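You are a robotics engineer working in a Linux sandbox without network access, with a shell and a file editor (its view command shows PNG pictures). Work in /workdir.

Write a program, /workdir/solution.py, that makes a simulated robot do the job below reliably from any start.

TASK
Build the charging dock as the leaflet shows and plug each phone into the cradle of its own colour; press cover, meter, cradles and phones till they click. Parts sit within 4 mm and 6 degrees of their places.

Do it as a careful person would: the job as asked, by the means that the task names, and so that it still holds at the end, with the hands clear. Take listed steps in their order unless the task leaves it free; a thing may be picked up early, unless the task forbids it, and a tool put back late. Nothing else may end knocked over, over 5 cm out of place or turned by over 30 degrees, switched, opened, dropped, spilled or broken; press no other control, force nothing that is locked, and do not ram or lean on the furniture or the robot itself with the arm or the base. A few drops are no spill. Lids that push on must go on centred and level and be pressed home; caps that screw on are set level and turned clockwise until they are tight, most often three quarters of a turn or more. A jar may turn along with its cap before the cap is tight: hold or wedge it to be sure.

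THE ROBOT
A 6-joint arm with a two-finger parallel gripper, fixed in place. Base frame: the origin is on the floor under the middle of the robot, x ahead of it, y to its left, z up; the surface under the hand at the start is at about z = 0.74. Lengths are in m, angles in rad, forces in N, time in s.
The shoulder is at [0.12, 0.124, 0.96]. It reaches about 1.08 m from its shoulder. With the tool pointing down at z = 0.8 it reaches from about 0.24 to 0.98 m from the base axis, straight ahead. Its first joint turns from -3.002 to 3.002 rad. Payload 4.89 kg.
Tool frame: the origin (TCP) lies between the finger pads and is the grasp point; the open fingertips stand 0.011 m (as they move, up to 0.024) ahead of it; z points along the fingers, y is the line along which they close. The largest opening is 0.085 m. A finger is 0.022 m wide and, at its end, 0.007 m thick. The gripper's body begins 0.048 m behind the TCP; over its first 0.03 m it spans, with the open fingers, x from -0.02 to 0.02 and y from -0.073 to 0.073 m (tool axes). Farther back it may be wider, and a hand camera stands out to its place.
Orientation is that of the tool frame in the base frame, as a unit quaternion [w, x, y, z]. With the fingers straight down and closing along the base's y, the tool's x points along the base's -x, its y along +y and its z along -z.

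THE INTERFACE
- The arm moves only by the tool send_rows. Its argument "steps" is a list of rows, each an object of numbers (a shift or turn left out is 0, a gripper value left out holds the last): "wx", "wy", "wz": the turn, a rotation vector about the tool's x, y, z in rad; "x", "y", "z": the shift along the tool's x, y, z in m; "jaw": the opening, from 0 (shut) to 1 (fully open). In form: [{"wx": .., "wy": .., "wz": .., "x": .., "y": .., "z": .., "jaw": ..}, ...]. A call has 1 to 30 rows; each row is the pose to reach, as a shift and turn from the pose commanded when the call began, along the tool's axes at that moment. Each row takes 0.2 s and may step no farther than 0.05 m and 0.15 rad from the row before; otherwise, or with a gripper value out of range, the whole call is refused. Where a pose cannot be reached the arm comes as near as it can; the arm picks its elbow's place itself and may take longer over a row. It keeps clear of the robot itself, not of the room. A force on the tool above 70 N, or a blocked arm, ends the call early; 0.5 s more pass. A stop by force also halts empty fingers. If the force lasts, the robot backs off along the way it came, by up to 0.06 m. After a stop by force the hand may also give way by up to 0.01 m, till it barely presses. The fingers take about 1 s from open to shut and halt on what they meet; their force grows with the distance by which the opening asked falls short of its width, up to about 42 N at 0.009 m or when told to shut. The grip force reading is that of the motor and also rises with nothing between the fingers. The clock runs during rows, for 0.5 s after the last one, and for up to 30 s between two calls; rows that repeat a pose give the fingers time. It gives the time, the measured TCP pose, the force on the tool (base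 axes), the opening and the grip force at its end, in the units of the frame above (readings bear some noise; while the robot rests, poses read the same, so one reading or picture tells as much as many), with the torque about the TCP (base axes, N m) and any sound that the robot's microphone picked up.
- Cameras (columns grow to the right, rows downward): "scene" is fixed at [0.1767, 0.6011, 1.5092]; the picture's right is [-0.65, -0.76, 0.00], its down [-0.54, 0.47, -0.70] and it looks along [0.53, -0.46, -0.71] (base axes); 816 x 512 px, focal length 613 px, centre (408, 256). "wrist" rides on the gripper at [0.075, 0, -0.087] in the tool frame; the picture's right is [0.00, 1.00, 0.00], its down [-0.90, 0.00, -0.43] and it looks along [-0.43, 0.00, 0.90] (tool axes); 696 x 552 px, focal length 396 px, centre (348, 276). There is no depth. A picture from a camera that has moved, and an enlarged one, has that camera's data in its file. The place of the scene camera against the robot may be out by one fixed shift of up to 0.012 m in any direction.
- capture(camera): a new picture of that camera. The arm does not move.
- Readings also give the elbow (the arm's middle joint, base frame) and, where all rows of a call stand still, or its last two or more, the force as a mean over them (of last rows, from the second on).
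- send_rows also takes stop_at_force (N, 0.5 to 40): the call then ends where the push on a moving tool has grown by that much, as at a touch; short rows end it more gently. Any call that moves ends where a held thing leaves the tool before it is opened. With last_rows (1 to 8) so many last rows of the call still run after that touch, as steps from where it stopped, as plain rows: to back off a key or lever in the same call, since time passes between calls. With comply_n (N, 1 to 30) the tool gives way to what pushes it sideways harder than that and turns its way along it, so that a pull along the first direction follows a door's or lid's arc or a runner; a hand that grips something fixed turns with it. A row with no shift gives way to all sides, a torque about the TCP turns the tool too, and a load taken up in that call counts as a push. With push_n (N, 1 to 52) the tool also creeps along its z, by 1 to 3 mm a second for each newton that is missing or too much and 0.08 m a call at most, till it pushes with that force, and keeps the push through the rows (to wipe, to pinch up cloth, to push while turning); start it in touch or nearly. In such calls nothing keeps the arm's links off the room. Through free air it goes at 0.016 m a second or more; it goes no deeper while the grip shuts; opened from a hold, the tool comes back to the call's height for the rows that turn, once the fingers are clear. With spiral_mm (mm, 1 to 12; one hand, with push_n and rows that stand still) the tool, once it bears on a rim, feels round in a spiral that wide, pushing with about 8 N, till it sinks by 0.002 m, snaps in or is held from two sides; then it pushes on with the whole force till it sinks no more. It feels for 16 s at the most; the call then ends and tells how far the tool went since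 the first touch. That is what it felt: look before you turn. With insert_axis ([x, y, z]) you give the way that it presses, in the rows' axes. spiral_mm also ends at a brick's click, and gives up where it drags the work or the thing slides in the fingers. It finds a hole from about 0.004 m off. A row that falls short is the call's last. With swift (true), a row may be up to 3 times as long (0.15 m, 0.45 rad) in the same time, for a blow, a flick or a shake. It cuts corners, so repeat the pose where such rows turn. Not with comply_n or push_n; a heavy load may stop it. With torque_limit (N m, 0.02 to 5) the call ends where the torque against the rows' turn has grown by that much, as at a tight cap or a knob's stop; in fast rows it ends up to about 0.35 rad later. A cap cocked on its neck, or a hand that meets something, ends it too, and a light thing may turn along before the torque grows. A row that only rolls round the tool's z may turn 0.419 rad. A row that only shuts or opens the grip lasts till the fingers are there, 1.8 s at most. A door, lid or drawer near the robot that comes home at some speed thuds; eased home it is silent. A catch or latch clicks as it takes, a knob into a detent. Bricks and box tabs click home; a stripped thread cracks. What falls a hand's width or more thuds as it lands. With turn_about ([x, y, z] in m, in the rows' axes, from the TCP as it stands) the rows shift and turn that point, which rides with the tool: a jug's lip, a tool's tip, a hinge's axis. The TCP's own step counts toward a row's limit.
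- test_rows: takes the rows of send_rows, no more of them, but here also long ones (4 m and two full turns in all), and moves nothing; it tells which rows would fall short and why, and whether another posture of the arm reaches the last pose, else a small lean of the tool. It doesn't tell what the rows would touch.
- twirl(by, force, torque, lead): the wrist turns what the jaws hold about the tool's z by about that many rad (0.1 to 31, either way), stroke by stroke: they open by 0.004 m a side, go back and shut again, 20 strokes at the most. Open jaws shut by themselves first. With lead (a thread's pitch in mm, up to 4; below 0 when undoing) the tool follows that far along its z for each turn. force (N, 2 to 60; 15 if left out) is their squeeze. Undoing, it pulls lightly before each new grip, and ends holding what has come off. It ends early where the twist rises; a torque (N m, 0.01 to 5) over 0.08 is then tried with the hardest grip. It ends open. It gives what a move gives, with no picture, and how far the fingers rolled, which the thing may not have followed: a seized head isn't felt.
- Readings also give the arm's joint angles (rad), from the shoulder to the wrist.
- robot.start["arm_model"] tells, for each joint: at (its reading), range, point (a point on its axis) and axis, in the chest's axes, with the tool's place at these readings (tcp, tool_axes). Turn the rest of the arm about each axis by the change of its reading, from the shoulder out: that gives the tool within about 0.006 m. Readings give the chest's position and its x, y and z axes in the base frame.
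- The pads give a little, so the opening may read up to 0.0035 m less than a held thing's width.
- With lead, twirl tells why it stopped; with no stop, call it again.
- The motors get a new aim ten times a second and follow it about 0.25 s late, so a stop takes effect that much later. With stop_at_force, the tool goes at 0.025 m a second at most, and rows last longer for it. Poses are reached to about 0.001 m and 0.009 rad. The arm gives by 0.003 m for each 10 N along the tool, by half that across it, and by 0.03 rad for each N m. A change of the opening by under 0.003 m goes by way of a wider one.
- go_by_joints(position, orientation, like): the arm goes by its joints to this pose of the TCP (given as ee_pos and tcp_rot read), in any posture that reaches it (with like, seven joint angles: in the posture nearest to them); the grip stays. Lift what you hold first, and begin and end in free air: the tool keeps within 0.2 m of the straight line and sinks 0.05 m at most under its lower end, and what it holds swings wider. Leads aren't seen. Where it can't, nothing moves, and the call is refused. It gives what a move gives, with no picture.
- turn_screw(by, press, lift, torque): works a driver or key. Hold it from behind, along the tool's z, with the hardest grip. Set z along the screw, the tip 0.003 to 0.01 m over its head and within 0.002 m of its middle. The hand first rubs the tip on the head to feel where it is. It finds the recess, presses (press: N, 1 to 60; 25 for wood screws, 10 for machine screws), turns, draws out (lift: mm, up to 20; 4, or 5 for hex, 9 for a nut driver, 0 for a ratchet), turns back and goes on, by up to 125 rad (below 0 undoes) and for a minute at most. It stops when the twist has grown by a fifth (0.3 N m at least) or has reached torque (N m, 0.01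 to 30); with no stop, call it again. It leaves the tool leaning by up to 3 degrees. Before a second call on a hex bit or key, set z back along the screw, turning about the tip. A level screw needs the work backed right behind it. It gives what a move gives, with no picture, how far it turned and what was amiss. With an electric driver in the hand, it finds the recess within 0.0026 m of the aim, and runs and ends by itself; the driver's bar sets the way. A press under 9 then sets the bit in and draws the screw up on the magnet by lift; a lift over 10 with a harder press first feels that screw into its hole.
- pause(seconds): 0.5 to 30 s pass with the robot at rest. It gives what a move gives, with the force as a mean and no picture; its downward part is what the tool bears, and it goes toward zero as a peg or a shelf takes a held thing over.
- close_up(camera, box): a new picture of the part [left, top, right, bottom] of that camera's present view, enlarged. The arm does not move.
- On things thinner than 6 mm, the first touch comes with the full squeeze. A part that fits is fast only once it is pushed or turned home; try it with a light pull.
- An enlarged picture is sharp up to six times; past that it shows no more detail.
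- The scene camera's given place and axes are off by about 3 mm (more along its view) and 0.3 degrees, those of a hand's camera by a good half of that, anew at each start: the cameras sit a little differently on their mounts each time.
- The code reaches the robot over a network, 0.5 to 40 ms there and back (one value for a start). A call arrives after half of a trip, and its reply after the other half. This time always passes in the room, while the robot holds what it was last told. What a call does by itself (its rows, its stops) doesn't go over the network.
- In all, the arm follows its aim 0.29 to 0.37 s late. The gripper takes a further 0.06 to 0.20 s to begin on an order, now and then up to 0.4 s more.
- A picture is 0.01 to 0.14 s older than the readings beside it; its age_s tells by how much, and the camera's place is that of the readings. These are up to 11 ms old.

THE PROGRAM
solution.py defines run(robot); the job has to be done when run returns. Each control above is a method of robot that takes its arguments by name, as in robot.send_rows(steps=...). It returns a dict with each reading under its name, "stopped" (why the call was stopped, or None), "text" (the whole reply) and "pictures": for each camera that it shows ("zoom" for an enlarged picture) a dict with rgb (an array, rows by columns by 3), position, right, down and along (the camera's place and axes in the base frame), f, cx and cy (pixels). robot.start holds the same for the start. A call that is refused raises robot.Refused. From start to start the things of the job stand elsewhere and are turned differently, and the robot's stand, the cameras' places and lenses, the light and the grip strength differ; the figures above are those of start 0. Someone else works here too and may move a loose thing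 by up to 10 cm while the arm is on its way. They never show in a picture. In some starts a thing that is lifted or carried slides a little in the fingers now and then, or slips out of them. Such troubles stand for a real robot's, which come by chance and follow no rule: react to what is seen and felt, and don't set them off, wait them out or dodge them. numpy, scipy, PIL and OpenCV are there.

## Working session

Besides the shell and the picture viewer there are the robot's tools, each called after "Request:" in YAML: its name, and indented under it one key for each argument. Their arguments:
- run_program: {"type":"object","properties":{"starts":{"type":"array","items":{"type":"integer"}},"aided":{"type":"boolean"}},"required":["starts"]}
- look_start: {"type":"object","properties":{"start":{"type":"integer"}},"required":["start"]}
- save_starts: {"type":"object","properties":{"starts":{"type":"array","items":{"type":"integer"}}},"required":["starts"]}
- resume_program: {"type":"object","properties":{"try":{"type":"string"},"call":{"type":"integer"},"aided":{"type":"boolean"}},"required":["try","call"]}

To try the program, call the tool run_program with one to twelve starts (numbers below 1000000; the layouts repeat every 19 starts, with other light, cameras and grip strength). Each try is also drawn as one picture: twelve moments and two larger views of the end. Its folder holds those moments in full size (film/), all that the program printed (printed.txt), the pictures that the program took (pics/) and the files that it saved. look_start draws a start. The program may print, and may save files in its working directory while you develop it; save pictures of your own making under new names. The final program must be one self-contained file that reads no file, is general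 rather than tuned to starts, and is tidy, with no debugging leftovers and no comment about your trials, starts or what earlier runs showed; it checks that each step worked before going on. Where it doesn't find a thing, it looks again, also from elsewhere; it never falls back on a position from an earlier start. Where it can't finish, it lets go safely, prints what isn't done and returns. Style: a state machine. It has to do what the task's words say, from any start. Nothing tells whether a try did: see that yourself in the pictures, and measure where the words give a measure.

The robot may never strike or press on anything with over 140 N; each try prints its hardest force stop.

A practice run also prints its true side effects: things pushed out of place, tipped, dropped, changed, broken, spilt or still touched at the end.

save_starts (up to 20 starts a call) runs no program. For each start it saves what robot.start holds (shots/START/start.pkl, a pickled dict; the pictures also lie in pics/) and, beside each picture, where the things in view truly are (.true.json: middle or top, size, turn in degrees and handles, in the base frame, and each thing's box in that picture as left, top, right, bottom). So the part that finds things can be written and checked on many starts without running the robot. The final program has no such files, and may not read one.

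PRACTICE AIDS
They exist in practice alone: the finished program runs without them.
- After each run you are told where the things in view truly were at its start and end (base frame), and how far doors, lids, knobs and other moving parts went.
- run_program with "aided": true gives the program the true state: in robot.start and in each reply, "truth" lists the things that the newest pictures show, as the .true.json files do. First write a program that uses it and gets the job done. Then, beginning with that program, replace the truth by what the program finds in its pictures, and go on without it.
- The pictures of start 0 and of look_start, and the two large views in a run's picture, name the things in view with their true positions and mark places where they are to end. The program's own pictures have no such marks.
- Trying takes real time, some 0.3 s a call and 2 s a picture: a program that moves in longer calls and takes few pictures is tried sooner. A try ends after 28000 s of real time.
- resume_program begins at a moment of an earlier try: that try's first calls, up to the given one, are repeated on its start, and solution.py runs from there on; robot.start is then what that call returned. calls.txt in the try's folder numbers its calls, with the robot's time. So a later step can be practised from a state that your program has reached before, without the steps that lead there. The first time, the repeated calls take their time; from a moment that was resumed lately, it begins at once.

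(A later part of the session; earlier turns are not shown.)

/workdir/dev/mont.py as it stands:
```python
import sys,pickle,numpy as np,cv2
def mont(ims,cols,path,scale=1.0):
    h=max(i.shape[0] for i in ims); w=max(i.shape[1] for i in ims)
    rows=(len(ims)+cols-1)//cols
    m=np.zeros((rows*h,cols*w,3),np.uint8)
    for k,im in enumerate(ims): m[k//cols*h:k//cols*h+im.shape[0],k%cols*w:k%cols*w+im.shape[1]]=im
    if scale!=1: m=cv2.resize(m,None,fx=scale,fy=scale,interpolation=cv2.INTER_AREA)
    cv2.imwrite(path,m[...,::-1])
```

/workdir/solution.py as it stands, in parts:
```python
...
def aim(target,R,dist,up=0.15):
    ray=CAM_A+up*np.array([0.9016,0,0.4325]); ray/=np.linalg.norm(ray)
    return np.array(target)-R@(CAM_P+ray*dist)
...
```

```bash
cd /workdir
mkdir -p dev/src; cat > dev/src/10_geometry.py <<'EOF'
"""Builds the charging dock and plugs in the phones.

Every part is found with the wrist camera, gripped, measured again in the hand,
lined up over its seat, felt in and pressed home.  Lengths are in metres.
"""
import itertools
import math
from dataclasses import dataclass, field

import cv2
import numpy as np
from scipy.ndimage import gaussian_filter1d, uniform_filter1d
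from scipy.spatial.transform import Rotation

MM = 1e-3
DEG = math.pi / 180
UP = np.array([0.0, 0.0, 1.0])


# ---------------------------------------------------------------- geometry

def pose(shift=(0, 0, 0), turn=(0, 0, 0)):
    """A 4x4 pose from a shift and a rotation vector."""
    T = np.eye(4)
    T[:3, :3] = cv2.Rodrigues(np.array(turn, float))[0]
    T[:3, 3] = shift
    return T


def upright(x, y, z, yaw):
    return pose((x, y, z), (0, 0, yaw))


def inverse(T):
    out = np.eye(4)
    out[:3, :3] = T[:3, :3].T
    out[:3, 3] = -T[:3, :3].T @ T[:3, 3]
    return out


def apply(T, points):
    return np.asarray(points, float) @ T[:3, :3].T + T[:3, 3]


def shifted(T, shift):
    """The pose moved along the base axes."""
    out = T.copy()
    out[:3, 3] += shift
    return out


def rotvec(T):
    return Rotation.from_matrix(T[:3, :3]).as_rotvec()


def twist(T):
    return np.concatenate([T[:3, 3], rotvec(T)])


def yaw_of(T):
    return math.atan2(T[1, 0], T[0, 0])


def wrap(angle):
    return (angle + math.pi) % (2 * math.pi) - math.pi


def unit(v):
    return v / np.linalg.norm(v, axis=-1, keepdims=True)


class Box:
    """An oriented box, given by a frame and two opposite corners in it."""

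    def __init__(self, frame, low, high):
        low, high = np.array(low, float), np.array(high, float)
        self.frame = frame @ pose((low + high) / 2)
        self.back = inverse(self.frame)
        self.half = np.abs(high - low) / 2

    def distance(self, points):
        q = np.abs(apply(self.back, points)) - self.half
        return np.linalg.norm(np.maximum(q, 0), axis=-1) + np.minimum(q.max(-1), 0)

    def hides(self, eye, points):
        """Which of the points lie behind the box as seen from the eye."""
        start = apply(self.back, eye)
        ray = apply(self.back, points) - start + 1e-12
        a, b = (-self.half - start) / ray, (self.half - start) / ray
        enter, leave = np.minimum(a, b).max(-1), np.maximum(a, b).min(-1)
        return (enter < leave) & (enter < 0.995) & (leave > 0)

    def surface(self, spacing):
        axes = [np.linspace(-h, h, max(2, math.ceil(2 * h / spacing) + 1)) for h in self.half]
        grid = np.stack(np.meshgrid(*axes), -1).reshape(-1, 3)
        return apply(self.frame, grid[(np.abs(grid) > self.half - 1e-9).any(1)])

EOF
cat > dev/src/20_shapes.py <<'EOF'

# ---------------------------------------------------------------- the parts

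class Edges:
    """Points on the straight edges of a thing, with the faces that meet there."""

    def __init__(self, *groups):
        lines = [line for group in groups for line in group]
        points, tangents, faces, owners = [], [], [], []
        for k, (a, b, normals) in enumerate(lines):
            a, b = np.array(a, float), np.array(b, float)
            count = int(np.clip(np.linalg.norm(b - a) / 3.0, 3, 20))
            points.append(np.linspace(a, b, count) * MM)
            tangents.append(np.tile(unit(b - a), (count, 1)))
            faces.append(np.tile(np.array(normals, float), (count, 1, 1)))
            owners.append(np.full(count, k))
        self.points, self.tangents = np.vstack(points), np.vstack(tangents)
        self.faces, self.line = np.vstack(faces), np.concatenate(owners)


def rectangle(x, y, width, length, z=0.0, trim=1.0, on_sides=False):
    """The four sides of a level rectangle (mm), on a top face or at the foot of the walls."""
    lines = []
    for sign in (1, -1):
        u, v = width / 2, length / 2
        for a, b, wall in (((x - u + trim, y + sign * v, z), (x + u - trim, y + sign * v, z), (0, sign, 0)),
                           ((x + sign * u, y - v + trim, z), (x + sign * u, y + v - trim, z), (sign, 0, 0))):
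            lines.append((a, b, (wall, wall) if on_sides else (UP, UP)))
    return lines


def block(width, length, height, trim, x=0.0):
    return rectangle(x, 0, width, length, 0, trim) + rectangle(x, 0, width, length, -height, trim, True)


def plate(thickness, width, height, trim):
    """The edges of an upright plate with rounded corners (mm)."""
    lines = []
    for side in (1, -1):
        x, v, face = side * thickness / 2, width / 2, (side, 0, 0)
        lines.append(((x, trim - v, 0), (x, v - trim, 0), (face, UP)))
        lines.append(((x, trim - v, -height), (x, v - trim, -height), (face, face)))
        for end in (1, -1):
            lines.append(((x, end * v, -trim), (x, end * v, trim - height), (face, (0, end, 0))))
    return lines


@dataclass
class Kind:
    """A kind of thing.  Its frame lies in the middle of its top face; its front is at -y."""
    name: str
    size: tuple
    edges: Edges

    def __post_init__(self):
        self.size = np.array(self.size) * MM
        self.height = self.size[2]

    def box(self, frame, margin=0.0):
        u, v = self.size[:2] / 2 + margin
        return Box(frame, (-u, -v, -self.height), (u, v, margin))


COLOURS = ("red", "yellow", "green", "blue", "purple")
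BAY_X = [-119 + 42 * i for i in range(5)]
SLOT_X = [-140 + 42 * i for i in range(6)]
MODULE_X = 118
TAB_Y = -50.5

DOCK = Kind("dock", (305, 116, 22), Edges(
    rectangle(0, 0, 305, 116, trim=9), rectangle(MODULE_X, 0, 41, 57),
    *[rectangle(x, 0, 22.8, 84.8) for x in BAY_X],
    *[rectangle(x, TAB_Y, 22, 9, 0.45) for x in BAY_X],
    *[rectangle(x, 0, 4.9, 70.9) for x in SLOT_X]))
MODULE = Kind("power module", (40, 56, 28), Edges(
    rectangle(0, 0, 40, 56, -0.7, 4), rectangle(0, 0, 40, 56, -27.3, 4, True), rectangle(0, -16.1, 28.9, 9.4, 0.1)))
COVER = Kind("cover", (48, 64, 28), Edges(
    block(48, 64, 28, 6), rectangle(0, 0, 31, 45), rectangle(0, -27, 30, 5, 0.4)))
METER = Kind("meter", (30, 44, 16), Edges(
    rectangle(0, 0, 30, 44, -0.7, 4), rectangle(0, 0, 30, 44, -15.3, 4, True), rectangle(0, 6.5, 23.8, 21, 0.1)))
CRADLE = Kind("cradle", (22, 84, 28), Edges(block(22, 84, 28, 3), rectangle(0, 0, 10, 73.6)))
DIVIDER = Kind("divider", (4, 70, 80), Edges(plate(4, 70, 80, 9)))
PHONE = Kind("phone", (8, 72, 148), Edges(plate(7, 72, 148, 11)))

EOF
cat > dev/src/30_vision.py <<'EOF'

# ---------------------------------------------------------------- seeing

CAMERA_LEAN = math.atan2(75, 157)
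MOUNT = pose((0.07508, 0, -0.08724), (0, -CAMERA_LEAN, 0)) @ pose(turn=(0, 0, math.pi / 2))


def fingertip(opening):
    """How far the fingertips stand ahead of the TCP: they swing on an arc."""
    return min(0.024, math.sqrt(0.05715 ** 2 - (opening / 2 - 0.0049) ** 2) - 0.0320)


def hand_boxes(tool, opening):
    """The gripper with its camera, fingers first."""
    tip, pad = fingertip(opening), opening / 2
    boxes = []
    for s in (1, -1):
        boxes += [Box(tool, (-0.011, s * pad, tip - 0.007), (0.011, s * (pad + 0.007), tip)),
                  Box(tool, (-0.011, s * pad, tip - 0.042), (0.011, s * (pad + 0.014), tip - 0.007)),
                  Box(tool, (-0.018, s * pad, tip - 0.060), (0.018, s * (pad + 0.031), tip - 0.041)),
                  Box(tool, (-0.018, s * 0.010, tip - 0.078), (0.018, s * (0.054 + 0.45 * pad), tip - 0.060))]
    return boxes + [Box(tool, (-0.020, -0.068, -0.095), (0.020, 0.068, -0.054)),
                    Box(tool, (-0.038, -0.038, -0.200), (0.038, 0.038, -0.090)),
                    Box(tool, (-0.054, -0.019, -0.120), (-0.030, 0.019, -0.078)),
                    Box(tool, (0.060, -0.014, -0.120), (0.097, 0.014, -0.078))]


class View:
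    """A picture with the place of its camera."""

    def __init__(self, picture, camera, blinds=()):
        self.rgb = picture["rgb"].astype(np.float32)
        self.focal = picture["f"]
        self.centre = np.array([picture["cx"], picture["cy"]]) - 0.5
        self.camera = camera
        self.blinds = list(blinds)

    @property
    def eye(self):
        return self.camera[:3, 3]

    def project(self, points):
        local = apply(inverse(self.camera), points)
        return self.centre + self.focal * local[..., :2] / np.maximum(local[..., 2:], 1e-3)

    def on_plane(self, pixels, z):
        """Where the rays through the pixels meet the level plane at height z."""
        flat = (np.asarray(pixels, float) - self.centre) / self.focal
        rays = np.concatenate([flat, np.ones_like(flat[..., :1])], -1) @ self.camera[:3, :3].T
        return self.eye + rays * ((z - self.eye[2]) / np.minimum(rays[..., 2:], -1e-3))

    def shows(self, points, blinds=(), border=4):
        pixels = self.project(points)
        seen = ((pixels > border) & (pixels < np.array(self.rgb.shape[1::-1]) - border)).all(-1)
        for box in (*self.blinds, *blinds):
            seen &= ~box.hides(self.eye, points)
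        return seen

    def sample(self, pixels, image=None):
        pixels = np.asarray(pixels, np.float32)
        grid = pixels.reshape(len(pixels), -1, 2)
        values = cv2.remap(self.rgb if image is None else image, grid, None, cv2.INTER_LINEAR,
                           borderMode=cv2.BORDER_REPLICATE)
        return values.reshape(pixels.shape[:-1] + values.shape[2:])

    def outline(self, edges, frame, blinds=()):
        """The visible edge points: their indices, pixels and normals in the picture."""
        sight = unit(apply(inverse(frame), self.eye) - edges.points)
        points = apply(frame, edges.points)
        facing = np.einsum("nfk,nk->nf", edges.faces, sight).max(1) > 0.03
        index = np.flatnonzero(facing & self.shows(points, blinds))
        pixels = self.project(points[index])
        along = unit(self.project(points[index] + 1e-4 * edges.tangents[index] @ frame[:3, :3].T) - pixels)
        return index, pixels, along[:, ::-1] * (-1, 1)

    def find_edges(self, pixels, normals, lines, reach):
        """For each point, the offset along its normal to the picture's edge, and that edge's strength."""
        steps = np.arange(-reach - 3, reach + 3.1, 0.5)
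        grid = pixels[:, None] + steps[:, None] * normals[:, None]
        along = normals[:, None, ::-1] * (1, -1)
        profile = sum(self.sample(grid + k * along) for k in (-2, -1, 0, 1, 2)) / 5
        level = gaussian_filter1d(profile.mean(2), 4, axis=1) + 60
        slope = np.linalg.norm(gaussian_filter1d(profile, 1.5, axis=1, order=1), axis=2)
        merit = np.sqrt(slope / level)
        for line in np.unique(lines):
            merit[lines == line] += uniform_filter1d(merit[lines == line], 5, axis=0)
        peak = (slope >= np.roll(slope, 1, 1)) & (slope >= np.roll(slope, -1, 1)) & (np.abs(steps) <= reach)
        merit *= peak * np.exp(-0.5 * (steps / reach) ** 2)
        rows, best = np.arange(len(pixels)), np.clip(merit.argmax(1), 1, len(steps) - 2)
        before, top, after = (slope[rows, best + k] for k in (-1, 0, 1))
        offset = steps[best] + 0.25 * (before - after) / np.minimum(before - 2 * top + after, -1e-6)
        return offset, peak[rows, best] * top / level[rows, best]


@dataclass
class Fit:
    frame: np.ndarray
    support: float = 0.0
    seen: float = 0.0
    mount: np.ndarray = field(default_factory=lambda: np.eye(4))


def fit_edges(views, edges, guess, slack, reach=3 * MM, blinds=(), mount_slack=0.0):
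    """Moves a thing's pose till its edges lie on those in the pictures.

    slack tells how far the guess is trusted (three shifts, three turns, in the thing's axes).
    With mount_slack the camera's seat on the hand is fitted as well and the views are corrected.
    """
    stiffness = 1 / np.concatenate([slack, np.repeat([mount_slack + 1e-9, mount_slack + 1e-9], 3)]) ** 2
    fit = Fit(guess)
    for share in (1, 0.7, 0.45, 0.3, 0.2, 0.1, 0, 0):
        rows, misses, weights, widths = [], [], [], []
        for view in views:
            index, pixels, normals = view.outline(edges, fit.frame, blinds)
            if len(index) < 5:
                continue
            to_camera = inverse(view.camera) @ fit.frame
            local = apply(to_camera, edges.points[index])
            width = max(2.5, share * reach * view.focal / np.median(local[:, 2]))
            offset, strength = view.find_edges(pixels, normals, edges.line[index], width)
            depthwise = -(normals * local[:, :2]).sum(1) / local[:, 2]
            pull = np.column_stack([normals, depthwise]) * view.focal / local[:, 2:]
            own = pull @ to_camera[:3, :3]
            rows.append(np.hstack([own, np.cross(edges.points[index], own), -pull, -np.cross(local, pull)]))
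            misses.append(offset)
            weights.append(np.clip((strength - 0.004) / 0.012, 0, 1))
            widths.append(np.full(len(index), width))
        if not rows:
            return Fit(guess)
        J, miss, weight, width = np.vstack(rows), *map(np.concatenate, (misses, weights, widths))
        drift = np.concatenate([twist(inverse(guess) @ fit.frame), twist(fit.mount)])
        step = np.zeros(12)
        for softness in (1, 0.5, 0.25, 0.2):
            w = weight / (1 + ((miss - J @ step) / (softness * width)) ** 2) ** 2 / (0.5 * width) ** 2
            step = np.linalg.solve((J.T * w) @ J + np.diag(stiffness), (J.T * w) @ miss - stiffness * drift)
        fit.frame = fit.frame @ pose(step[:3], step[3:6])
        if mount_slack:
            fit.mount = fit.mount @ pose(step[6:9], step[9:])
            for view in views:
                view.camera = view.camera @ pose(step[6:9], step[9:])
        fit.support = float(np.mean(weight * (np.abs(miss - J @ step) < 1.3)))
        fit.seen = len(miss) / len(edges.points) / len(views)
    return fit

EOF
cat > dev/src/40_arm.py <<'EOF'

# ---------------------------------------------------------------- moving

HAND_DOWN = np.diag([-1.0, 1.0, -1.0, 1.0])
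FULL_OPENING = 0.085
SHORTFALL = "out of reach, approached as far as the arm can"


def hand_pose(position, yaw, pitch=0.0):
    """Fingers down; at yaw 0 the camera is on the robot's side.  Pitch turns the camera's gaze downward."""
    return upright(*position, yaw) @ HAND_DOWN @ pose(turn=(0, pitch, 0))


def split_turn(tool):
    """The hand's orientation as a yaw and a lean about a level axis."""
    x, y, z, w = Rotation.from_matrix((tool @ HAND_DOWN)[:3, :3]).as_quat()
    yaw = wrap(2 * math.atan2(z, w))
    return yaw, rotvec(tool @ HAND_DOWN @ pose(turn=(0, 0, -yaw)))


class Kinematics:
    """Closed-form reach of the arm in its elbow-up posture."""
    WRIST_LIMIT = 2.95

    def __init__(self, start):
        model = start["arm_model"]
        points, across = np.array(model["point"]), np.array(model["axis"][1])
        flat = points - np.outer((points - points[0]) @ across, across)
        self.origin = points[0] + start["chest position"]
        self.upper, self.fore, self.knuckle = (np.linalg.norm(flat[j] - flat[i]) for i, j in ((1, 3), (3, 4), (4, 5)))
        self.sideways = (points[5] - points[0]) @ across
        self.hand = np.linalg.norm(np.cross(np.array(model["tcp"]) - points[5], model["axis"][5]))

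    def solve(self, tool):
        """The first joint, the elbow's bend (negative beyond reach) and the last joint."""
        wrist = tool[:3, 3] - self.hand * tool[:3, 2] - self.origin
        first = math.atan2(wrist[1], wrist[0]) - math.asin(min(1, self.sideways / math.hypot(*wrist[:2])))
        across = np.array([-math.sin(first), math.cos(first), 0])
        knuckle = unit(np.cross(tool[:3, 2], across))
        span = wrist - self.knuckle * knuckle - self.sideways * across
        cosine = (span @ span - self.upper ** 2 - self.fore ** 2) / (2 * self.upper * self.fore)
        bend = math.acos(max(cosine, -1)) if cosine <= 1 else 1 - cosine
        return first, bend, math.atan2(-knuckle @ tool[:3, 1], -knuckle @ tool[:3, 0]) * -1

    def reaches(self, tool, bend=0.2):
        _, elbow, last = self.solve(tool)
        return bend < elbow < 2.7 and abs(last) < self.WRIST_LIMIT


class Arm:
    """Sends the hand to poses in the base frame and takes pictures with its camera."""

    def __init__(self, robot):
        self.robot = robot
        self.kinematics = Kinematics(robot.start)
        self.mount = MOUNT
        self.camera_offsets = []
        self.sounds = []
        self.read(robot.start)
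        self.aim = self.tool

    def read(self, reply):
        self.reply = reply
        w, x, y, z = reply["tcp_rot"]
        self.tool = pose(reply["ee_pos"], Rotation.from_quat([x, y, z, w]).as_rotvec())
        self.opening = reply["grip_width"]
        self.force = np.array(reply.get("mean force", reply["wrist_force"]))
        self.halted = bool(reply["stopped"]) or SHORTFALL in reply
        return reply

    def send(self, poses, opening=None, **options):
        """Runs through the poses; True if nothing ended the move early."""
        while poses:
            batch, poses = poses[:30], poses[30:]
            rows = [dict(zip(("x", "y", "z", "wx", "wy", "wz"), map(float, twist(inverse(self.aim) @ T))))
                    for T in batch]
            if opening is not None:
                for row in rows:
                    row["jaw"] = float(np.clip(opening / FULL_OPENING, 0, 1))
            self.read(self.robot.send_rows(steps=rows, **options))
            self.aim = self.tool if self.halted else batch[-1]
            if self.halted:
                return False
        return True

    def line(self, start, goal, stride=0.04, turn=0.13):
        """Poses from start to goal; the wrist turns the way that its joint allows."""
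        (yaw_a, lean_a), (yaw_b, lean_b) = split_turn(start), split_turn(goal)
        (first_a, _, last_a), (first_b, _, last_b) = self.kinematics.solve(start), self.kinematics.solve(goal)
        swing = (first_b - last_b) - (first_a - last_a)
        swing += wrap(yaw_b - yaw_a - swing)
        shift = goal[:3, 3] - start[:3, 3]
        angle = math.hypot(swing, np.linalg.norm(lean_b - lean_a))
        count = max(1, math.ceil(max(np.linalg.norm(shift) / stride, angle / turn)))
        return [pose(start[:3, 3] + s * shift, lean_a + s * (lean_b - lean_a))
                @ pose(turn=(0, 0, yaw_a + s * swing)) @ HAND_DOWN for s in np.arange(1, count + 1) / count]

    def move(self, *goals, opening=None, stride=0.04, rest=0, **options):
        poses = []
        for goal in goals:
            poses += self.line(poses[-1] if poses else self.aim, goal, stride)
        return self.send(poses + poses[-1:] * rest, opening, **options)

    def set_opening(self, opening):
        self.send([self.aim], opening)

    def look(self, points=None):
        """A wrist picture, enlarged to the part of the view that holds the points."""
        if points is None:
            picture = self.robot.capture(camera="wrist")["pictures"]["wrist"]
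        else:
            whole = View(self.robot.start["pictures"]["wrist"], self.tool @ self.mount)
            size = np.array(whole.rgb.shape[1::-1], float)
            pixels = whole.project(points)
            low, high = np.clip(pixels.min(0), 0, size), np.clip(pixels.max(0), 0, size)
            span = size * np.clip(((high - low) / size).max(), 1 / 5, 1)
            corner = np.clip((low + high - span) / 2, 0, size - span)
            box = [int(v) for v in (*corner, *(corner + span))]
            picture = self.robot.close_up(camera="wrist", box=box)["pictures"]["zoom"]
        # The camera's stated axes have more digits than the tool's, but a fixed offset against them.
        stated = stated_camera(picture)
        nominal = self.tool @ MOUNT
        self.camera_offsets.append(np.concatenate([stated[:3, 3] - nominal[:3, 3], rotvec(stated @ inverse(nominal))]))
        offset = np.mean(self.camera_offsets, axis=0)
        camera = pose(turn=-offset[3:]) @ stated
        camera[:3, 3] = (stated[:3, 3] - offset[:3] + nominal[:3, 3]) / 2
        self.tool = camera @ inverse(MOUNT)
        return View(picture, self.tool @ self.mount, hand_boxes(self.tool, self.opening)[:8])


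def stated_camera(picture):
    axes = np.column_stack([picture["right"], picture["down"], picture["along"]])
    return pose(picture["position"], Rotation.from_matrix(axes).as_rotvec())

EOF
cat > dev/dbg.py <<'EOF'

import pickle
np.set_printoptions(suppress=True,linewidth=170,precision=2)
STD={'stopped','time','ee_pos','tcp_rot','wrist_force','torque','grip_width','gripper_force','joint angles','elbow',"joints allow a turn about the tool's z of",'chest position','chest axes','text','pictures','truth','mean force'}
_read=Arm.read
def _rd(s,o):
    r=_read(s,o)
    ex=[l for l in o['text'].split('\n') if l.split(':')[0] not in STD]
    if ex or o['stopped']: print('      >>',o['stopped'],ex)
    return r
Arm.read=_rd
def tw(T): return twist(T)*1000
def draw(view,items,name):
    im=np.clip(view.rgb,0,255).astype(np.uint8).copy()
    for edges,frame,bl in items:
        for u in view.outline(edges,frame,bl)[1]: cv2.circle(im,(int(u[0]*16),int(u[1]*16)),14,(255,0,255),-1,cv2.LINE_AA,4)
    if name: cv2.imwrite(name,im[...,::-1])
    return im
EOF
cd dev; cat src/*.py > core.py; python -c "
from core import *
import pickle
for s in (0,2,4,7):
    st=pickle.load(open(f'../shots/{s}/start.pkl','rb'))
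    class R: start=st
    a=Arm(R); k=a.kinematics
    print(k.origin,k.upper,k.fore,k.knuckle,k.sideways,k.hand,k.solve(a.tool),st['joint angles'])
    print(twist(inverse(a.tool@MOUNT)@stated_camera(st['pictures']['wrist'])).round(4))
print(k.solve(hand_pose((.6,.133,.86),0.6)), [round(fingertip(w)*1000,1) for w in (0,.022,.04,.07,.085)])
"
```

```text
[ 6.0e-02 -1.0e-04  9.6e-01] 0.42501827572546075 0.3920329180662128 1.7924625039428262e-05 0.1340594 0.24212183135609128 (-0.4475633477664537, 1.4787163894433173, -0.4475633477664537) [-0.449, -0.009, 0.0, 1.74, 1.73, 1.571, -0.449]
[-0.0001 -0.0006 -0.0002 -0.0016  0.0014 -0.0021]
[0.0601 0.     0.9598] 0.4250152990043086 0.3919642188580362 1.593682644594221e-05 0.13406536000000002 0.2420007209348371 (0.7397079194185088, 1.5667111353468535, 0.7377079200851753) [0.738, 0.023, 0.0, 1.831, 1.854, 1.571, 0.738]
[ 0.      0.0007  0.0001  0.0015 -0.0002 -0.0002]
[0.06   0.     0.9599] 0.4249932293171835 0.3919686451515595 4.8238877837457125e-05 0.13403624999999997 0.24205611562996213 (-0.7443754207483515, 1.8869984501514276, -0.7463754200816854) [-0.744, -0.148, 0.0, 2.119, 1.97, 1.571, -0.745]
[ 0.0008 -0.0002  0.0004  0.0018 -0.0025 -0.0002]
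[6.000e-02 1.000e-04 9.601e-01] 0.4250016229843498 0.3919231939962421 1.9228615404991672e-05 0.13395713 0.242052234484493 (-0.4819047988243673, 1.9581975722234817, -0.48390562066699144) [-0.482, -0.26, 0.0, 2.171, 1.913, 1.573, -0.483]
[-0.0003 -0.0005  0.      0.0012  0.0005  0.0014]
(-0.0019581212236911283, 1.639238011406912, -0.6019581212236912) [24.0, 24.0, 23.1, 16.6, 11.0]
```

```bash
cd /workdir/dev; python - <<'EOF'
import re
s=open('src/40_arm.py').read()
s=s.replace("""        self.upper, self.fore, self.knuckle = (np.linalg.norm(flat[j] - flat[i]) for i, j in ((1, 3), (3, 4), (4, 5)))
""","""        self.upper, self.fore = np.linalg.norm(flat[3] - flat[1]), np.linalg.norm(flat[4] - flat[3])
        self.knuckle = np.linalg.norm(np.cross(points[6] - points[5], model["axis"][6]))
""")
s=s.replace("math.atan2(-knuckle @ tool[:3, 1], -knuckle @ tool[:3, 0]) * -1","math.atan2(knuckle @ tool[:3, 1], -knuckle @ tool[:3, 0])")
open('src/40_arm.py','w').write(s)
EOF
cat > expbase.py <<'EOF'

def truth_frame(robot,name,k=0):
    t=[t for t in robot.start['truth'] if t['name']==name][k]
    return upright(t['centre'][0],t['centre'][1],t['foot_top_z'][1],t['yaw']*DEG)
def look_pose(target,yaw,pitch,dist):
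    T=hand_pose((0,0,0),yaw,pitch)
    return shifted(T,np.array(target)-apply(T@MOUNT,np.array([0,-0.12,1])*dist))
def corners(kind,frame,m=0.008): return kind.box(frame,m).surface(1)
def settle(a,goal,point,n=4):
    for k in range(n):
        e=apply(goal,point)-apply(a.tool,point); w=rotvec(goal@inverse(a.tool))
        if max(abs(e[:2]))<0.00055 and max(abs(w))<0.0052 and abs(e[2])<0.001: break
        T=pose(turn=w*(abs(w)>0.005))@a.aim; T[:3,3]=a.aim[:3,3]
        T=shifted(T,apply(a.aim,point)+e-apply(T,point))
        a.send([T])
def calibrate(robot,a):
    D=truth_frame(robot,'dock base'); views=[]
    for yaw,pitch in [(-1.6,0.2),(-0.3,-0.1),(0.5,0.35),(1.6,0.1),(2.6,0.0)]:
        a.move(look_pose(D[:3,3],yaw,pitch,0.29),rest=1); views.append(a.look(corners(DOCK,D)))
    f=fit_edges(views,DOCK.edges,D,[.005]*3+[.03]*3,4*MM,mount_slack=0.003)
    a.mount=MOUNT@f.mount
    print('calib',tw(f.mount),f.support,f.seen,tw(f.frame))
    for v in views: print('   ',tw(inverse(f.frame)@fit_edges([v],DOCK.edges,f.frame,[.005]*3+[.03]*3,1*MM).frame))
    return f.frame
def pick(robot,a,kind,F,turn,depth,tag,refit=True,gap=0.012):
    yaw=wrap(yaw_of(F)+turn); w=kind.size[0] if abs(math.sin(turn))>.5 else kind.size[1]
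    op=min(0.085,w+gap)
    a.move(shifted(a.aim,[0,0,max(0,0.98-a.aim[2,3])]),hand_pose([*F[:2,3],0.98],yaw),opening=0.085)
    if refit:
        a.move(look_pose(F[:3,3],yaw,0,0.2),rest=1); v=a.look(corners(kind,F))
        f=fit_edges([v],kind.edges,F,[.003,.003,.001,.02,.02,.03]); print(tag,'fit',tw(inverse(F)@f.frame),f.support,f.seen); F=f.frame
        draw(v,[(kind.edges,F,())],f'{tag}_pre.png')
    G=hand_pose(F[:3,3]+UP*(fingertip(w)-depth),wrap(yaw_of(F)+turn))
    a.move(shifted(G,UP*0.035),opening=op); a.move(G,stop_at_force=10); settle(a,G,[0,0,0])
    a.set_opening(0); a.send([a.aim]*2); print(tag,'grip',a.opening,a.reply['gripper_force'],a.force)
    H=inverse(a.tool)@F
    a.move(shifted(a.aim,UP*0.05),stride=0.015)
    return H
def inhand(a,kind,H,tag):
    v=a.look(corners(kind,a.tool@H)); f=fit_edges([v],kind.edges,a.tool@H,[.003]*3+[.04]*3,4*MM)
    H2=inverse(a.tool)@f.frame
    print(tag,'inhand change',tw(inverse(H)@H2),'sup %.2f seen %.2f'%(f.support,f.seen),'in tool',H2[:3,3]*1000,split_turn(inverse(H2))[0]*1000,split_turn(inverse(H2))[1]*1000)
    draw(v,[(kind.edges,f.frame,())],f'{tag}_hand.png')
    return H2
def place(robot,a,kind,H,D,seat,sink,tag,offsets,press=30):
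    foot=H@pose((0,0,-kind.height))
    def tool_for(up,dx=0,dy=0): return D@pose((seat[0]*MM+dx,dy,seat[1]*MM+up))@inverse(foot)
    hi=tool_for(0.03); top=max(0.98,hi[2,3]+0.05)
    a.move(shifted(a.aim,[0,0,top-a.aim[2,3]]),shifted(hi,[0,0,top-hi[2,3]]),hi,rest=1)
    H=inhand(a,kind,H,tag); foot=H@pose((0,0,-kind.height))
    v=a.look(); f=fit_edges([v],DOCK.edges,D,[.003,.003,.001,.003,.003,.02],3*MM,[kind.box(a.tool@H,.002)])
    print(tag,'dock',tw(inverse(D)@f.frame),f.support,f.seen); D=f.frame
    draw(v,[(DOCK.edges,D,[kind.box(a.tool@H,.002)])],f'{tag}_dock.png')
    def where(): return tw(inverse(D@pose((seat[0]*MM,0,seat[1]*MM)))@a.tool@foot)
    for dx,dy in offsets:
        G=tool_for(0.003,dx*MM,dy*MM); a.move(G); settle(a,G,foot[:3,3]); w0=where()
        a.move(shifted(a.aim,-UP*0.007),stride=0.001,stop_at_force=5)
        print(tag,(dx,dy),w0,'->',where(),a.force@D[:3,:3])
        if where()[2]<-2.5 and (dx,dy)==offsets[-1]: break
        if (dx,dy)==offsets[-1]:
            a.send([a.aim]*2,push_n=8,spiral_mm=2); print(tag,'spiral',where(),a.force@D[:3,:3]); a.aim=a.tool
        else: a.move(shifted(a.aim,UP*0.008))
    H2=inhand(a,kind,H,tag+'b')
    a.move(shifted(a.aim,-UP*(sink+5)*MM),stride=0.002,stop_at_force=4); print(tag,'down',where(),a.force@D[:3,:3],a.reply['time'])
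    for k in range(press//3):
        a.send([shifted(a.aim,-UP*0.001)]*2); print(tag,'  press',where()[:3],a.force@D[:3,:3])
        if any(k not in STD for k in a.reply) or abs(a.force[2])>press: break
    a.move(shifted(a.aim,UP*(a.force[2]*0.0003+0.001))); print(tag,'relax',where(),a.force)
    a.set_opening(min(.085,a.opening+0.008)); a.move(shifted(a.aim,UP*0.04))
    return D
EOF
cat > exp1.py <<'EOF'
def run(robot):
    a=Arm(robot); D=calibrate(robot,a)
    offs=[(1.5,0),(0.9,0),(0,0.9),(0,0)]
    H=pick(robot,a,MODULE,truth_frame(robot,'power module'),math.pi/2,0.014,'module')
    D=place(robot,a,MODULE,H,D,(118,0),10,'module',offs,9)
    H=pick(robot,a,COVER,truth_frame(robot,'module cover'),math.pi/2,0.018,'cover')
    D=place(robot,a,COVER,H,D,(118,18),18,'cover',offs,40)
    H=pick(robot,a,METER,truth_frame(robot,'current meter'),math.pi/2,0.008,'meter')
    D=place(robot,a,METER,H,D,(118,28),8,'meter',offs,40)
    H=pick(robot,a,CRADLE,truth_frame(robot,'red cradle'),math.pi/2,0.016,'cradle')
    D=place(robot,a,CRADLE,H,D,(BAY_X[0],0),6,'cradle',offs,40)
EOF
cat > mk.sh <<'EOF'
cd /workdir/dev; cat src/*.py > core.py; cat core.py dbg.py "$@" > ../solution.py; python -m py_compile ../solution.py
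EOF
sh mk.sh expbase.py exp1.py
```

```text
(no output)
```

Request:
run_program:
  starts: [13]
  aided: true

```text
start 13: the program ran to its end; ended at 260 s after 200 calls; force stops 0; side effects: none; picture: runs/009_start13/film.png
truly, at the start (base frame, m): dock base middle [0.64, 0.095, 0.753], turned -90.0 degrees; power module middle [0.508, -0.016, 0.754], turned -115.0 degrees; divider middle [0.552, -0.198, 0.787], turned 14.0 degrees; divider middle [0.586, -0.19, 0.787], turned 14.0 degrees; divider middle [0.617, -0.183, 0.787], turned 14.0 degrees; divider middle [0.648, -0.175, 0.787], turned 14.0 degrees; divider middle [0.676, -0.168, 0.787], turned 14.0 degrees; divider middle [0.707, -0.161, 0.787], turned 14.0 degrees; module cover middle [0.837, -0.131, 0.756], turned -39.0 degrees; current meter middle [0.741, 0.055, 0.75], turned 87.0 degrees; red cradle middle [0.791, 0.132, 0.756], turned -123.0 degrees; red mended phone middle [0.624, 0.379, 0.821], turned 167.0 degrees; yellow cradle middle [0.742, 0.279, 0.756], turned -94.0 degrees; yellow mended phone middle [0.702, 0.362, 0.822], turned 167.0 degrees; green cradle middle [0.837, -0.008, 0.756], turned 166.0 degrees; green mended phone middle [0.546, 0.397, 0.821], turned 167.0 degrees
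truly, at the end (base frame, m): dock base middle [0.64, 0.095, 0.753], turned -90.0 degrees; divider middle [0.552, -0.198, 0.787], turned 14.0 degrees; divider middle [0.586, -0.19, 0.787], turned 14.0 degrees; divider middle [0.617, -0.183, 0.787], turned 14.0 degrees; red cradle middle [0.64, 0.214, 0.772], turned -90.0 degrees; red mended phone middle [0.624, 0.379, 0.821], turned 167.0 degrees; yellow cradle middle [0.742, 0.279, 0.756], turned -94.0 degrees; yellow mended phone middle [0.702, 0.362, 0.822], turned 167.0 degrees; green cradle middle [0.837, -0.008, 0.756], turned 166.0 degrees; green mended phone middle [0.546, 0.397, 0.821], turned 167.0 degrees; blue cradle middle [0.444, 0.127, 0.754], turned -169.0 degrees; blue mended phone middle [0.663, 0.37, 0.822], turned 167.0 degrees; purple cradle middle [0.766, 0.206, 0.756], turned -82.0 degrees; purple mended phone middle [0.585, 0.388, 0.821], turned 167.0 degrees; phone stand middle [0.625, 0.379, 0.759], turned -103.0 degrees; rubber buffer middle [0.655, 0.54, 0.747], turned -90.0 degrees
e on the tool changed by as much as was asked; the commanded pose now lies on the row's line, as far along as the tool got"]
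cradle (1.5, 0) [ 1.95  0.25  3.1   3.17  0.28 -4.3 ] -> [ 1.98  0.95 -0.6   3.17  2.28 -4.3 ] [-0.8  0.5 -0.4]
      >> stopped in row 8: the force on the tool changed by as much as was asked; the commanded pose now lies on the row's line, as far along as the tool got ["stopped in row 8: the force on the tool changed by as much as was asked; the commanded pose now lies on the row's line, as far along as the tool got"]
cradle (0.9, 0) [ 0.45  0.05  2.3   3.16  0.28 -2.3 ] -> [ 0.68  0.15 -2.1   3.17  2.28 -4.3 ] [-0.4 -0.4  0.4]
      >> stopped in row 8: the force on the tool changed by as much as was asked; the commanded pose now lies on the row's line, as far along as the tool got ["stopped in row 8: the force on the tool changed by as much as was asked; the commanded pose now lies on the row's line, as far along as the tool got"]
cradle (0, 0.9) [ 0.23  0.71  3.   -0.85 -1.71 -2.32] -> [ 0.12  0.64 -2.8  -2.85 -1.7  -2.32] [-1.   0.  -0.8]
cradle (0, 0) [ 0.12  0.51  3.2  -0.85 -1.71 -2.32] -> [ 0.12  0.51 -3.5  -0.85 -1.71 -2.32] [-0.8 -0.3 -0.5]
cradleb inhand change [-0.01 -0.1  -0.01  2.37 -3.89  0.01] sup 0.92 seen 0.65 in tool [-0.68  0.14  7.71] 1568.2748690347967 [-3.92 -5.49 -0.  ]
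      >> stopped in row 4: the force on the tool changed by as much as was asked; the commanded pose now lies on the row's line, as far along as the tool got ['heard: snap', "stopped in row 4: the force on the tool changed by as much as was asked; the commanded pose now lies on the row's line, as far along as the tool got"]
cradle down [-0.26  0.11 -5.9  -0.84  0.29 -2.32] [ 0.59 -1.8  -1.4 ] 242.1
cradle   press [-0.26  0.11 -5.9 ] [-0.3 -1.   2.4]
cradle   press [-0.26  0.11 -5.9 ] [ 0.8 -1.1  4.6]
cradle   press [-0.33  0.11 -5.9 ] [-0.99  0.21  6.9 ]
cradle   press [-0.33  0.18 -5.9 ] [-1.29  0.21  8.3 ]
cradle   press [-0.33  0.11 -5.9 ] [ 0.2 -2.4  9.6]
cradle   press [-0.33  0.11 -5.9 ] [ 1.2 -3.3 11.7]
cradle   press [-0.33  0.11 -5.9 ] [ 0.5 -4.5 13.7]
cradle   press [-0.33  0.18 -6.  ] [ 0.7 -4.3 16.2]
cradle   press [-0.33  0.18 -6.  ] [ 0.6  -5.09 19.5 ]
cradle   press [-0.33  0.18 -6.  ] [ 0.8  -6.29 21.5 ]
cradle   press [-0.13  0.45 -6.6 ] [ 1.3 -5.8 21.5]
cradle   press [ 0.17  0.55 -7.4 ] [ 1.8 -7.4 21.6]
cradle   press [-0.3   0.89 -8.39] [-0.89 -2.09 22.8 ]
cradle relax [-0.3   0.82 -8.39  5.17  4.28 -2.3 ] [-2.6 -0.5  5.1]
```

```bash
cd /workdir; d=$(ls -d runs/* | tail -1); cut -c1-200 $d/printed.txt | head -90
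```

```text
calib [ 0.56 -0.44 -1.92  1.04  2.9  -2.92] 0.9898202419281006 0.9817708333333334 [  640.05    95.01   763.53     0.09    -1.5  -1568.03]
    [ 0.1  -0.08  0.1  -0.34 -0.22 -0.62]
    [-0.16  0.04  0.   -1.25 -1.22 -0.28]
    [ 0.08 -0.04  0.12  1.41  0.56 -0.15]
    [ 0.02 -0.05 -0.02  2.19  0.2   0.23]
    [-0.08  0.02 -0.26  1.65  1.27 -0.1 ]
module fit [-0.47 -0.17 -0.79 -0.68 -1.34 10.01] 1.0 0.6666666666666666
module grip 0.0399 21.8 [ 0.01 -0.09 -0.11]
module inhand change [-0.1   0.09  0.39  5.58 -0.59  1.69] sup 0.90 seen 0.61 in tool [0.15 0.21 8.7 ] 1570.0111264206244 [-2.94  2.36  0.  ]
module dock [-0.33 -0.38 -0.06 -0.3   0.11  0.41] 0.9964874386787415 0.43359375
      >> stopped in row 8: the force on the tool changed by as much as was asked; the commanded pose now lies on the row's line, as far along as the tool got ["stopped in row 8: the force on the tool 
module (1.5, 0) [ 1.88 -0.15  2.83  4.23  4.42 -0.4 ] -> [ 0.73 -0.72 -1.67  2.23  0.43  1.61] [-0.7  0.6  0.8]
      >> stopped in row 8: the force on the tool changed by as much as was asked; the commanded pose now lies on the row's line, as far along as the tool got ["stopped in row 8: the force on the tool 
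module (0.9, 0) [ 0.8  -0.22  3.03  2.22 -1.57  1.61] -> [ 0.93  0.38 -1.67  2.23  0.43  1.61] [-0.8  0.4 -0.9]
module (0, 0.9) [-0.39  0.69  3.43  2.22 -1.57  1.61] -> [-0.15 -0.34 -3.47 -3.78 -5.56  1.63] [-0.7  0.  -0.3]
module (0, 0) [-0.37 -0.21  3.43  2.23  0.43  1.61] -> [-0.07 -0.44 -3.57  4.22  0.42 -0.39] [-0.59  2.6  -0.7 ]
moduleb inhand change [-0.09  0.41 -0.53  6.77 -2.33 -1.67] sup 0.75 seen 0.61 in tool [-0.26  0.3   9.23] 1571.6763489530213 [-9.72  4.68  0.  ]
      >> stopped in row 6: the force on the tool changed by as much as was asked; the commanded pose now lies on the row's line, as far along as the tool got ["stopped in row 6: the force on the tool 
module down [ 0.29 -0.22 -9.97  2.22 -1.57  1.61] [-0.1 -0.7 -0.1] 57.8
module   press [ 0.29 -0.22 -9.97] [-0.5 -0.4 -0.3]
module   press [-0.18 -0.25 -9.97] [0.4 0.3 4.2]
module   press [-0.35 -0.25 -9.97] [ 1.6 -0.3  4.9]
module relax [-0.43 -0.29 -9.66  0.23  4.43 -0.4 ] [ 0.9 -0.7 -1.5]
cover fit [-0.43  0.31 -1.06  2.22 -0.67 -3.49] 0.8714285492897034 0.7526881720430108
cover grip 0.048 21.8 [ 0.1  -0.27 -0.29]
cover inhand change [ 0.13 -0.14 -3.61  6.91  1.3  -0.1 ] sup 0.83 seen 0.72 in tool [0.55 0.21 8.56] 1566.816842149537 [-8.27  1.18 -0.  ]
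cover dock [-0.12  0.17  0.14  0.2   0.26 -0.  ] 0.9847190976142883 0.453125
cover (1.5, 0) [ 0.77 -0.34  3.76  1.35 -2.63  0.82] -> [ 0.97 -0.34 -3.34  1.35 -2.63  0.82] [ 0.1  0.4 -0.8]
cover (0.9, 0) [ 0.87 -0.24  2.56  1.35 -2.63  0.82] -> [ 0.87 -0.07 -3.94  3.35 -2.64  0.82] [-0.1 -0.8 -0.4]
cover (0, 0.9) [ 0.37  0.36  2.76  1.35 -2.63  0.82] -> [ 0.27  0.46 -3.84  1.35 -2.63  0.82] [ 0.9 -0.4 -0.3]
cover (0, 0) [-0.23  0.27  3.16  1.35 -2.63  0.82] -> [ 0.17  0.73 -4.44  3.35 -2.64  0.82] [ 1.1  0.7 -0.4]
coverb inhand change [-0.01  0.05 -0.01  1.41 -4.96 -1.88] sup 0.88 seen 0.72 in tool [0.5  0.23 8.58] 1568.7214329546553 [-9.69  6.12  0.  ]
      >> stopped in row 10: the force on the tool changed by as much as was asked; the commanded pose now lies on the row's line, as far along as the tool got ['heard: snap', "stopped in row 10: the f
cover down [  0.18  -0.18 -18.34   3.35  -0.64   0.81] [ 0.1  0.4 -2.8] 109.6
cover   press [  0.18  -0.18 -18.34] [-0.1 -1.1  0. ]
cover   press [  0.18  -0.18 -18.34] [-0.6 -1.   2. ]
cover   press [  0.18  -0.18 -18.34] [-0.1  -1.39  5.8 ]
cover   press [  0.18  -0.18 -18.34] [-0.9  -1.99  7.8 ]
cover   press [  0.19  -0.15 -18.34] [ 1.29 -5.69 10.4 ]
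cover   press [  0.29  -0.08 -18.34] [-0.4  -3.68 15.1 ]
cover   press [  0.28  -0.18 -18.34] [-0.6  -4.28 17.3 ]
cover   press [  0.18  -0.25 -18.44] [ 0.09 -6.98 17.71]
cover   press [  0.26  -0.06 -18.84] [ 1.08 -7.89 18.81]
cover   press [  0.03   0.62 -20.04] [-0.21 -6.58 19.21]
cover   press [  0.23   0.99 -20.94] [ 1.39 -5.69 19.6 ]
cover   press [  0.23   1.16 -21.44] [ 0.6  -3.18 20.3 ]
cover   press [  0.13   1.16 -21.84] [ 0.8  -3.98 19.5 ]
cover relax [  0.13   1.16 -21.84   7.34  -4.65   0.83] [ 0.9 -0.7  4.3]
meter fit [-0.5   0.23 -1.86 -4.29 -1.36  1.  ] 0.8591549396514893 0.696078431372549
      >> None ['out of reach, approached as far as the arm can: row 1 (row 1: joint 6 at its end (1 is at the shoulder); short by 0.004 m and 0.017 rad)']
meter grip 0.0303 21.9 [ 0.1  -0.24  0.17]
meter inhand change [-1.76  0.05  0.75 -0.74 -3.6  14.86] sup 0.74 seen 0.70 in tool [ 0.77  0.18 15.72] 1569.2808534605049 [3.15 0.85 0.  ]
meter dock [ 0.02 -0.29 -0.13 -0.48  0.07  0.55] 0.9411603212356567 0.5338541666666666
meter (1.5, 0) [ 0.96 -0.44  2.94 -1.6  -2.4  -4.21] -> [ 0.66  0.16 -2.76 -1.6  -2.4  -4.21] [0.2 0.7 0.8]
meter (0.9, 0) [ 0.62  0.06  3.74 -1.61 -4.4  -4.21] -> [-0.18 -0.34 -2.16 -1.61 -4.4  -2.21] [-0.39  1.1   2.7 ]
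meter (0, 0.9) [ 0.27  1.36  3.74 -1.6  -2.4  -4.21] -> [-0.74  1.36 -2.06 -1.6  -2.4  -2.21] [-0.6 -0.6  2.8]
meter (0, 0) [-0.44 -0.53  3.54 -1.6  -2.4  -4.21] -> [-1.28 -0.8  -1.86 -3.61 -4.4  -2.21] [0.2 0.  4.2]
      >> stopped in row 2: it sank and bears again, or is held from two sides; the commanded pose is now the measured one ['the tool went since the first touch: [-0.0002, -0.0004, -0.0048]', 'heard: p
meter spiral [-0.58 -0.45 -6.96  4.39 -4.42 -2.21] [ 0.99 -0.26  6.09]
meterb inhand change [-0.    2.49 -1.74 19.   -0.51 -0.5 ] sup 0.57 seen 0.70 in tool [-1.72  0.18 17.47] 1569.7680440519894 [-15.85   1.36   0.  ]
      >> stopped in row 3: the force on the tool changed by as much as was asked; the commanded pose now lies on the row's line, as far along as the tool got ["stopped in row 3: the force on the tool 
meter down [-0.58 -0.55 -6.96  4.39 -4.42 -2.21] [-0.1  0.9 -0.1] 181.0
meter   press [-0.18 -0.15 -6.96] [-0.7  0.2  2.5]
meter   press [-0.18 -0.15 -6.96] [-1.4  -0.79  4.8 ]
meter   press [-0.18 -0.15 -7.06] [-0.  -1.8  7.3]
meter   press [-0.18 -0.05 -7.06] [-0.  -1.9 10.3]
meter   press [-0.08 -0.05 -7.06] [-0.3  -0.69  9.7 ]
meter   press [-0.12  0.05 -7.06] [ 1.  -1.5 14.5]
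meter   press [-0.38  0.05 -6.86] [-1.81 -3.99 17.  ]
meter   press [-0.28  0.15 -6.86] [-1.5  -2.89 19.1 ]
meter   press [-0.28  0.41 -7.06] [-1.81 -4.38 21.5 ]
meter   press [-0.18  0.51 -7.06] [-0.71 -4.39 20.3 ]
      >> None ['heard: snap']
meter   press [-0.01  0.61 -7.56] [-0.01 -4.89 23.2 ]
meter relax [ 0.09  0.71 -7.46  6.39 -6.42 -2.22] [ 1.1 -2.2  4.6]
cradle fit [-0.2   0.65 -0.59 -3.99 -0.32  3.55] 1.0 0.6917808219178082
cradle grip 0.022 22.2 [ 0.1  -0.01 -0.01]
cradle inhand change [ 0.04  0.18  0.09  2.27  6.65 -0.89] sup 0.97 seen 0.65 in tool [-0.78  0.13  7.7 ] 1568.2744528474705 [-1.54 -9.38 -0.  ]
cradle dock [ 0.06  0.63  0.22 -0.07 -0.45 -0.88] 0.998973548412323 0.5208333333333334
      >> stopped in row 8: the force on the tool changed by as much as was asked; the commanded pose now lies on the row's line, as far along as the tool got ["stopped in row 8: the force on the tool 
cradle (1.5, 0) [ 1.95  0.25  3.1   3.17  0.28 -4.3 ] -> [ 1.98  0.95 -0.6   3.17  2.28 -4.3 ] [-0.8  0.5 -0.4]
      >> stopped in row 8: the force on the tool changed by as much as was asked; the commanded pose now lies on the row's line, as far along as the tool got ["stopped in row 8: the force on the tool 
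cradle (0.9, 0) [ 0.45  0.05  2.3   3.16  0.28 -2.3 ] -> [ 0.68  0.15 -2.1   3.17  2.28 -4.3 ] [-0.4 -0.4  0.4]
      >> stopped in row 8: the force on the tool changed by as much as was asked; the commanded pose now lies on the row's line, as far along as the tool got ["stopped in row 8: the force on the tool 
cradle (0, 0.9) [ 0.23  0.71  3.   -0.85 -1.71 -2.32] -> [ 0.12  0.64 -2.8  -2.85 -1.7  -2.32] [-1.   0.  -0.8]
cradle (0, 0) [ 0.12  0.51  3.2  -0.85 -1.71 -2.32] -> [ 0.12  0.51 -3.5  -0.85 -1.71 -2.32] [-0.8 -0.3 -0.5]
cradleb inhand change [-0.01 -0.1  -0.01  2.37 -3.89  0.01] sup 0.92 seen 0.65 in tool [-0.68  0.14  7.71] 1568.2748690347967 [-3.92 -5.49 -0.  ]
      >> stopped in row 4: the force on the tool changed by as much as was asked; the commanded pose now lies on the row's line, as far along as the tool got ['heard: snap', "stopped in row 4: the for
cradle down [-0.26  0.11 -5.9  -0.84  0.29 -2.32] [ 0.59 -1.8  -1.4 ] 242.1
cradle   press [-0.26  0.11 -5.9 ] [-0.3 -1.   2.4]
```

```bash
cd /workdir; d=$(ls -d runs/* | tail -1); grep "since the first" $d/printed.txt | cut -c100-400; cd dev; python -c "
from mont import *
mont([cv2.imread('../$d/'+n+'.png')[...,::-1] for n in ['module_hand','cover_hand','meter_hand','meterb_hand','cradle_hand','cradle_dock']],3,'../pics/a.png',0.8)"
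```

```text
s now the measured one ['the tool went since the first touch: [-0.0002, -0.0004, -0.0048]', 'heard: pop, snap', 'stopped in row 2: it sank and bears again, or is held from two sides; the commanded pose is now the measured one']
```

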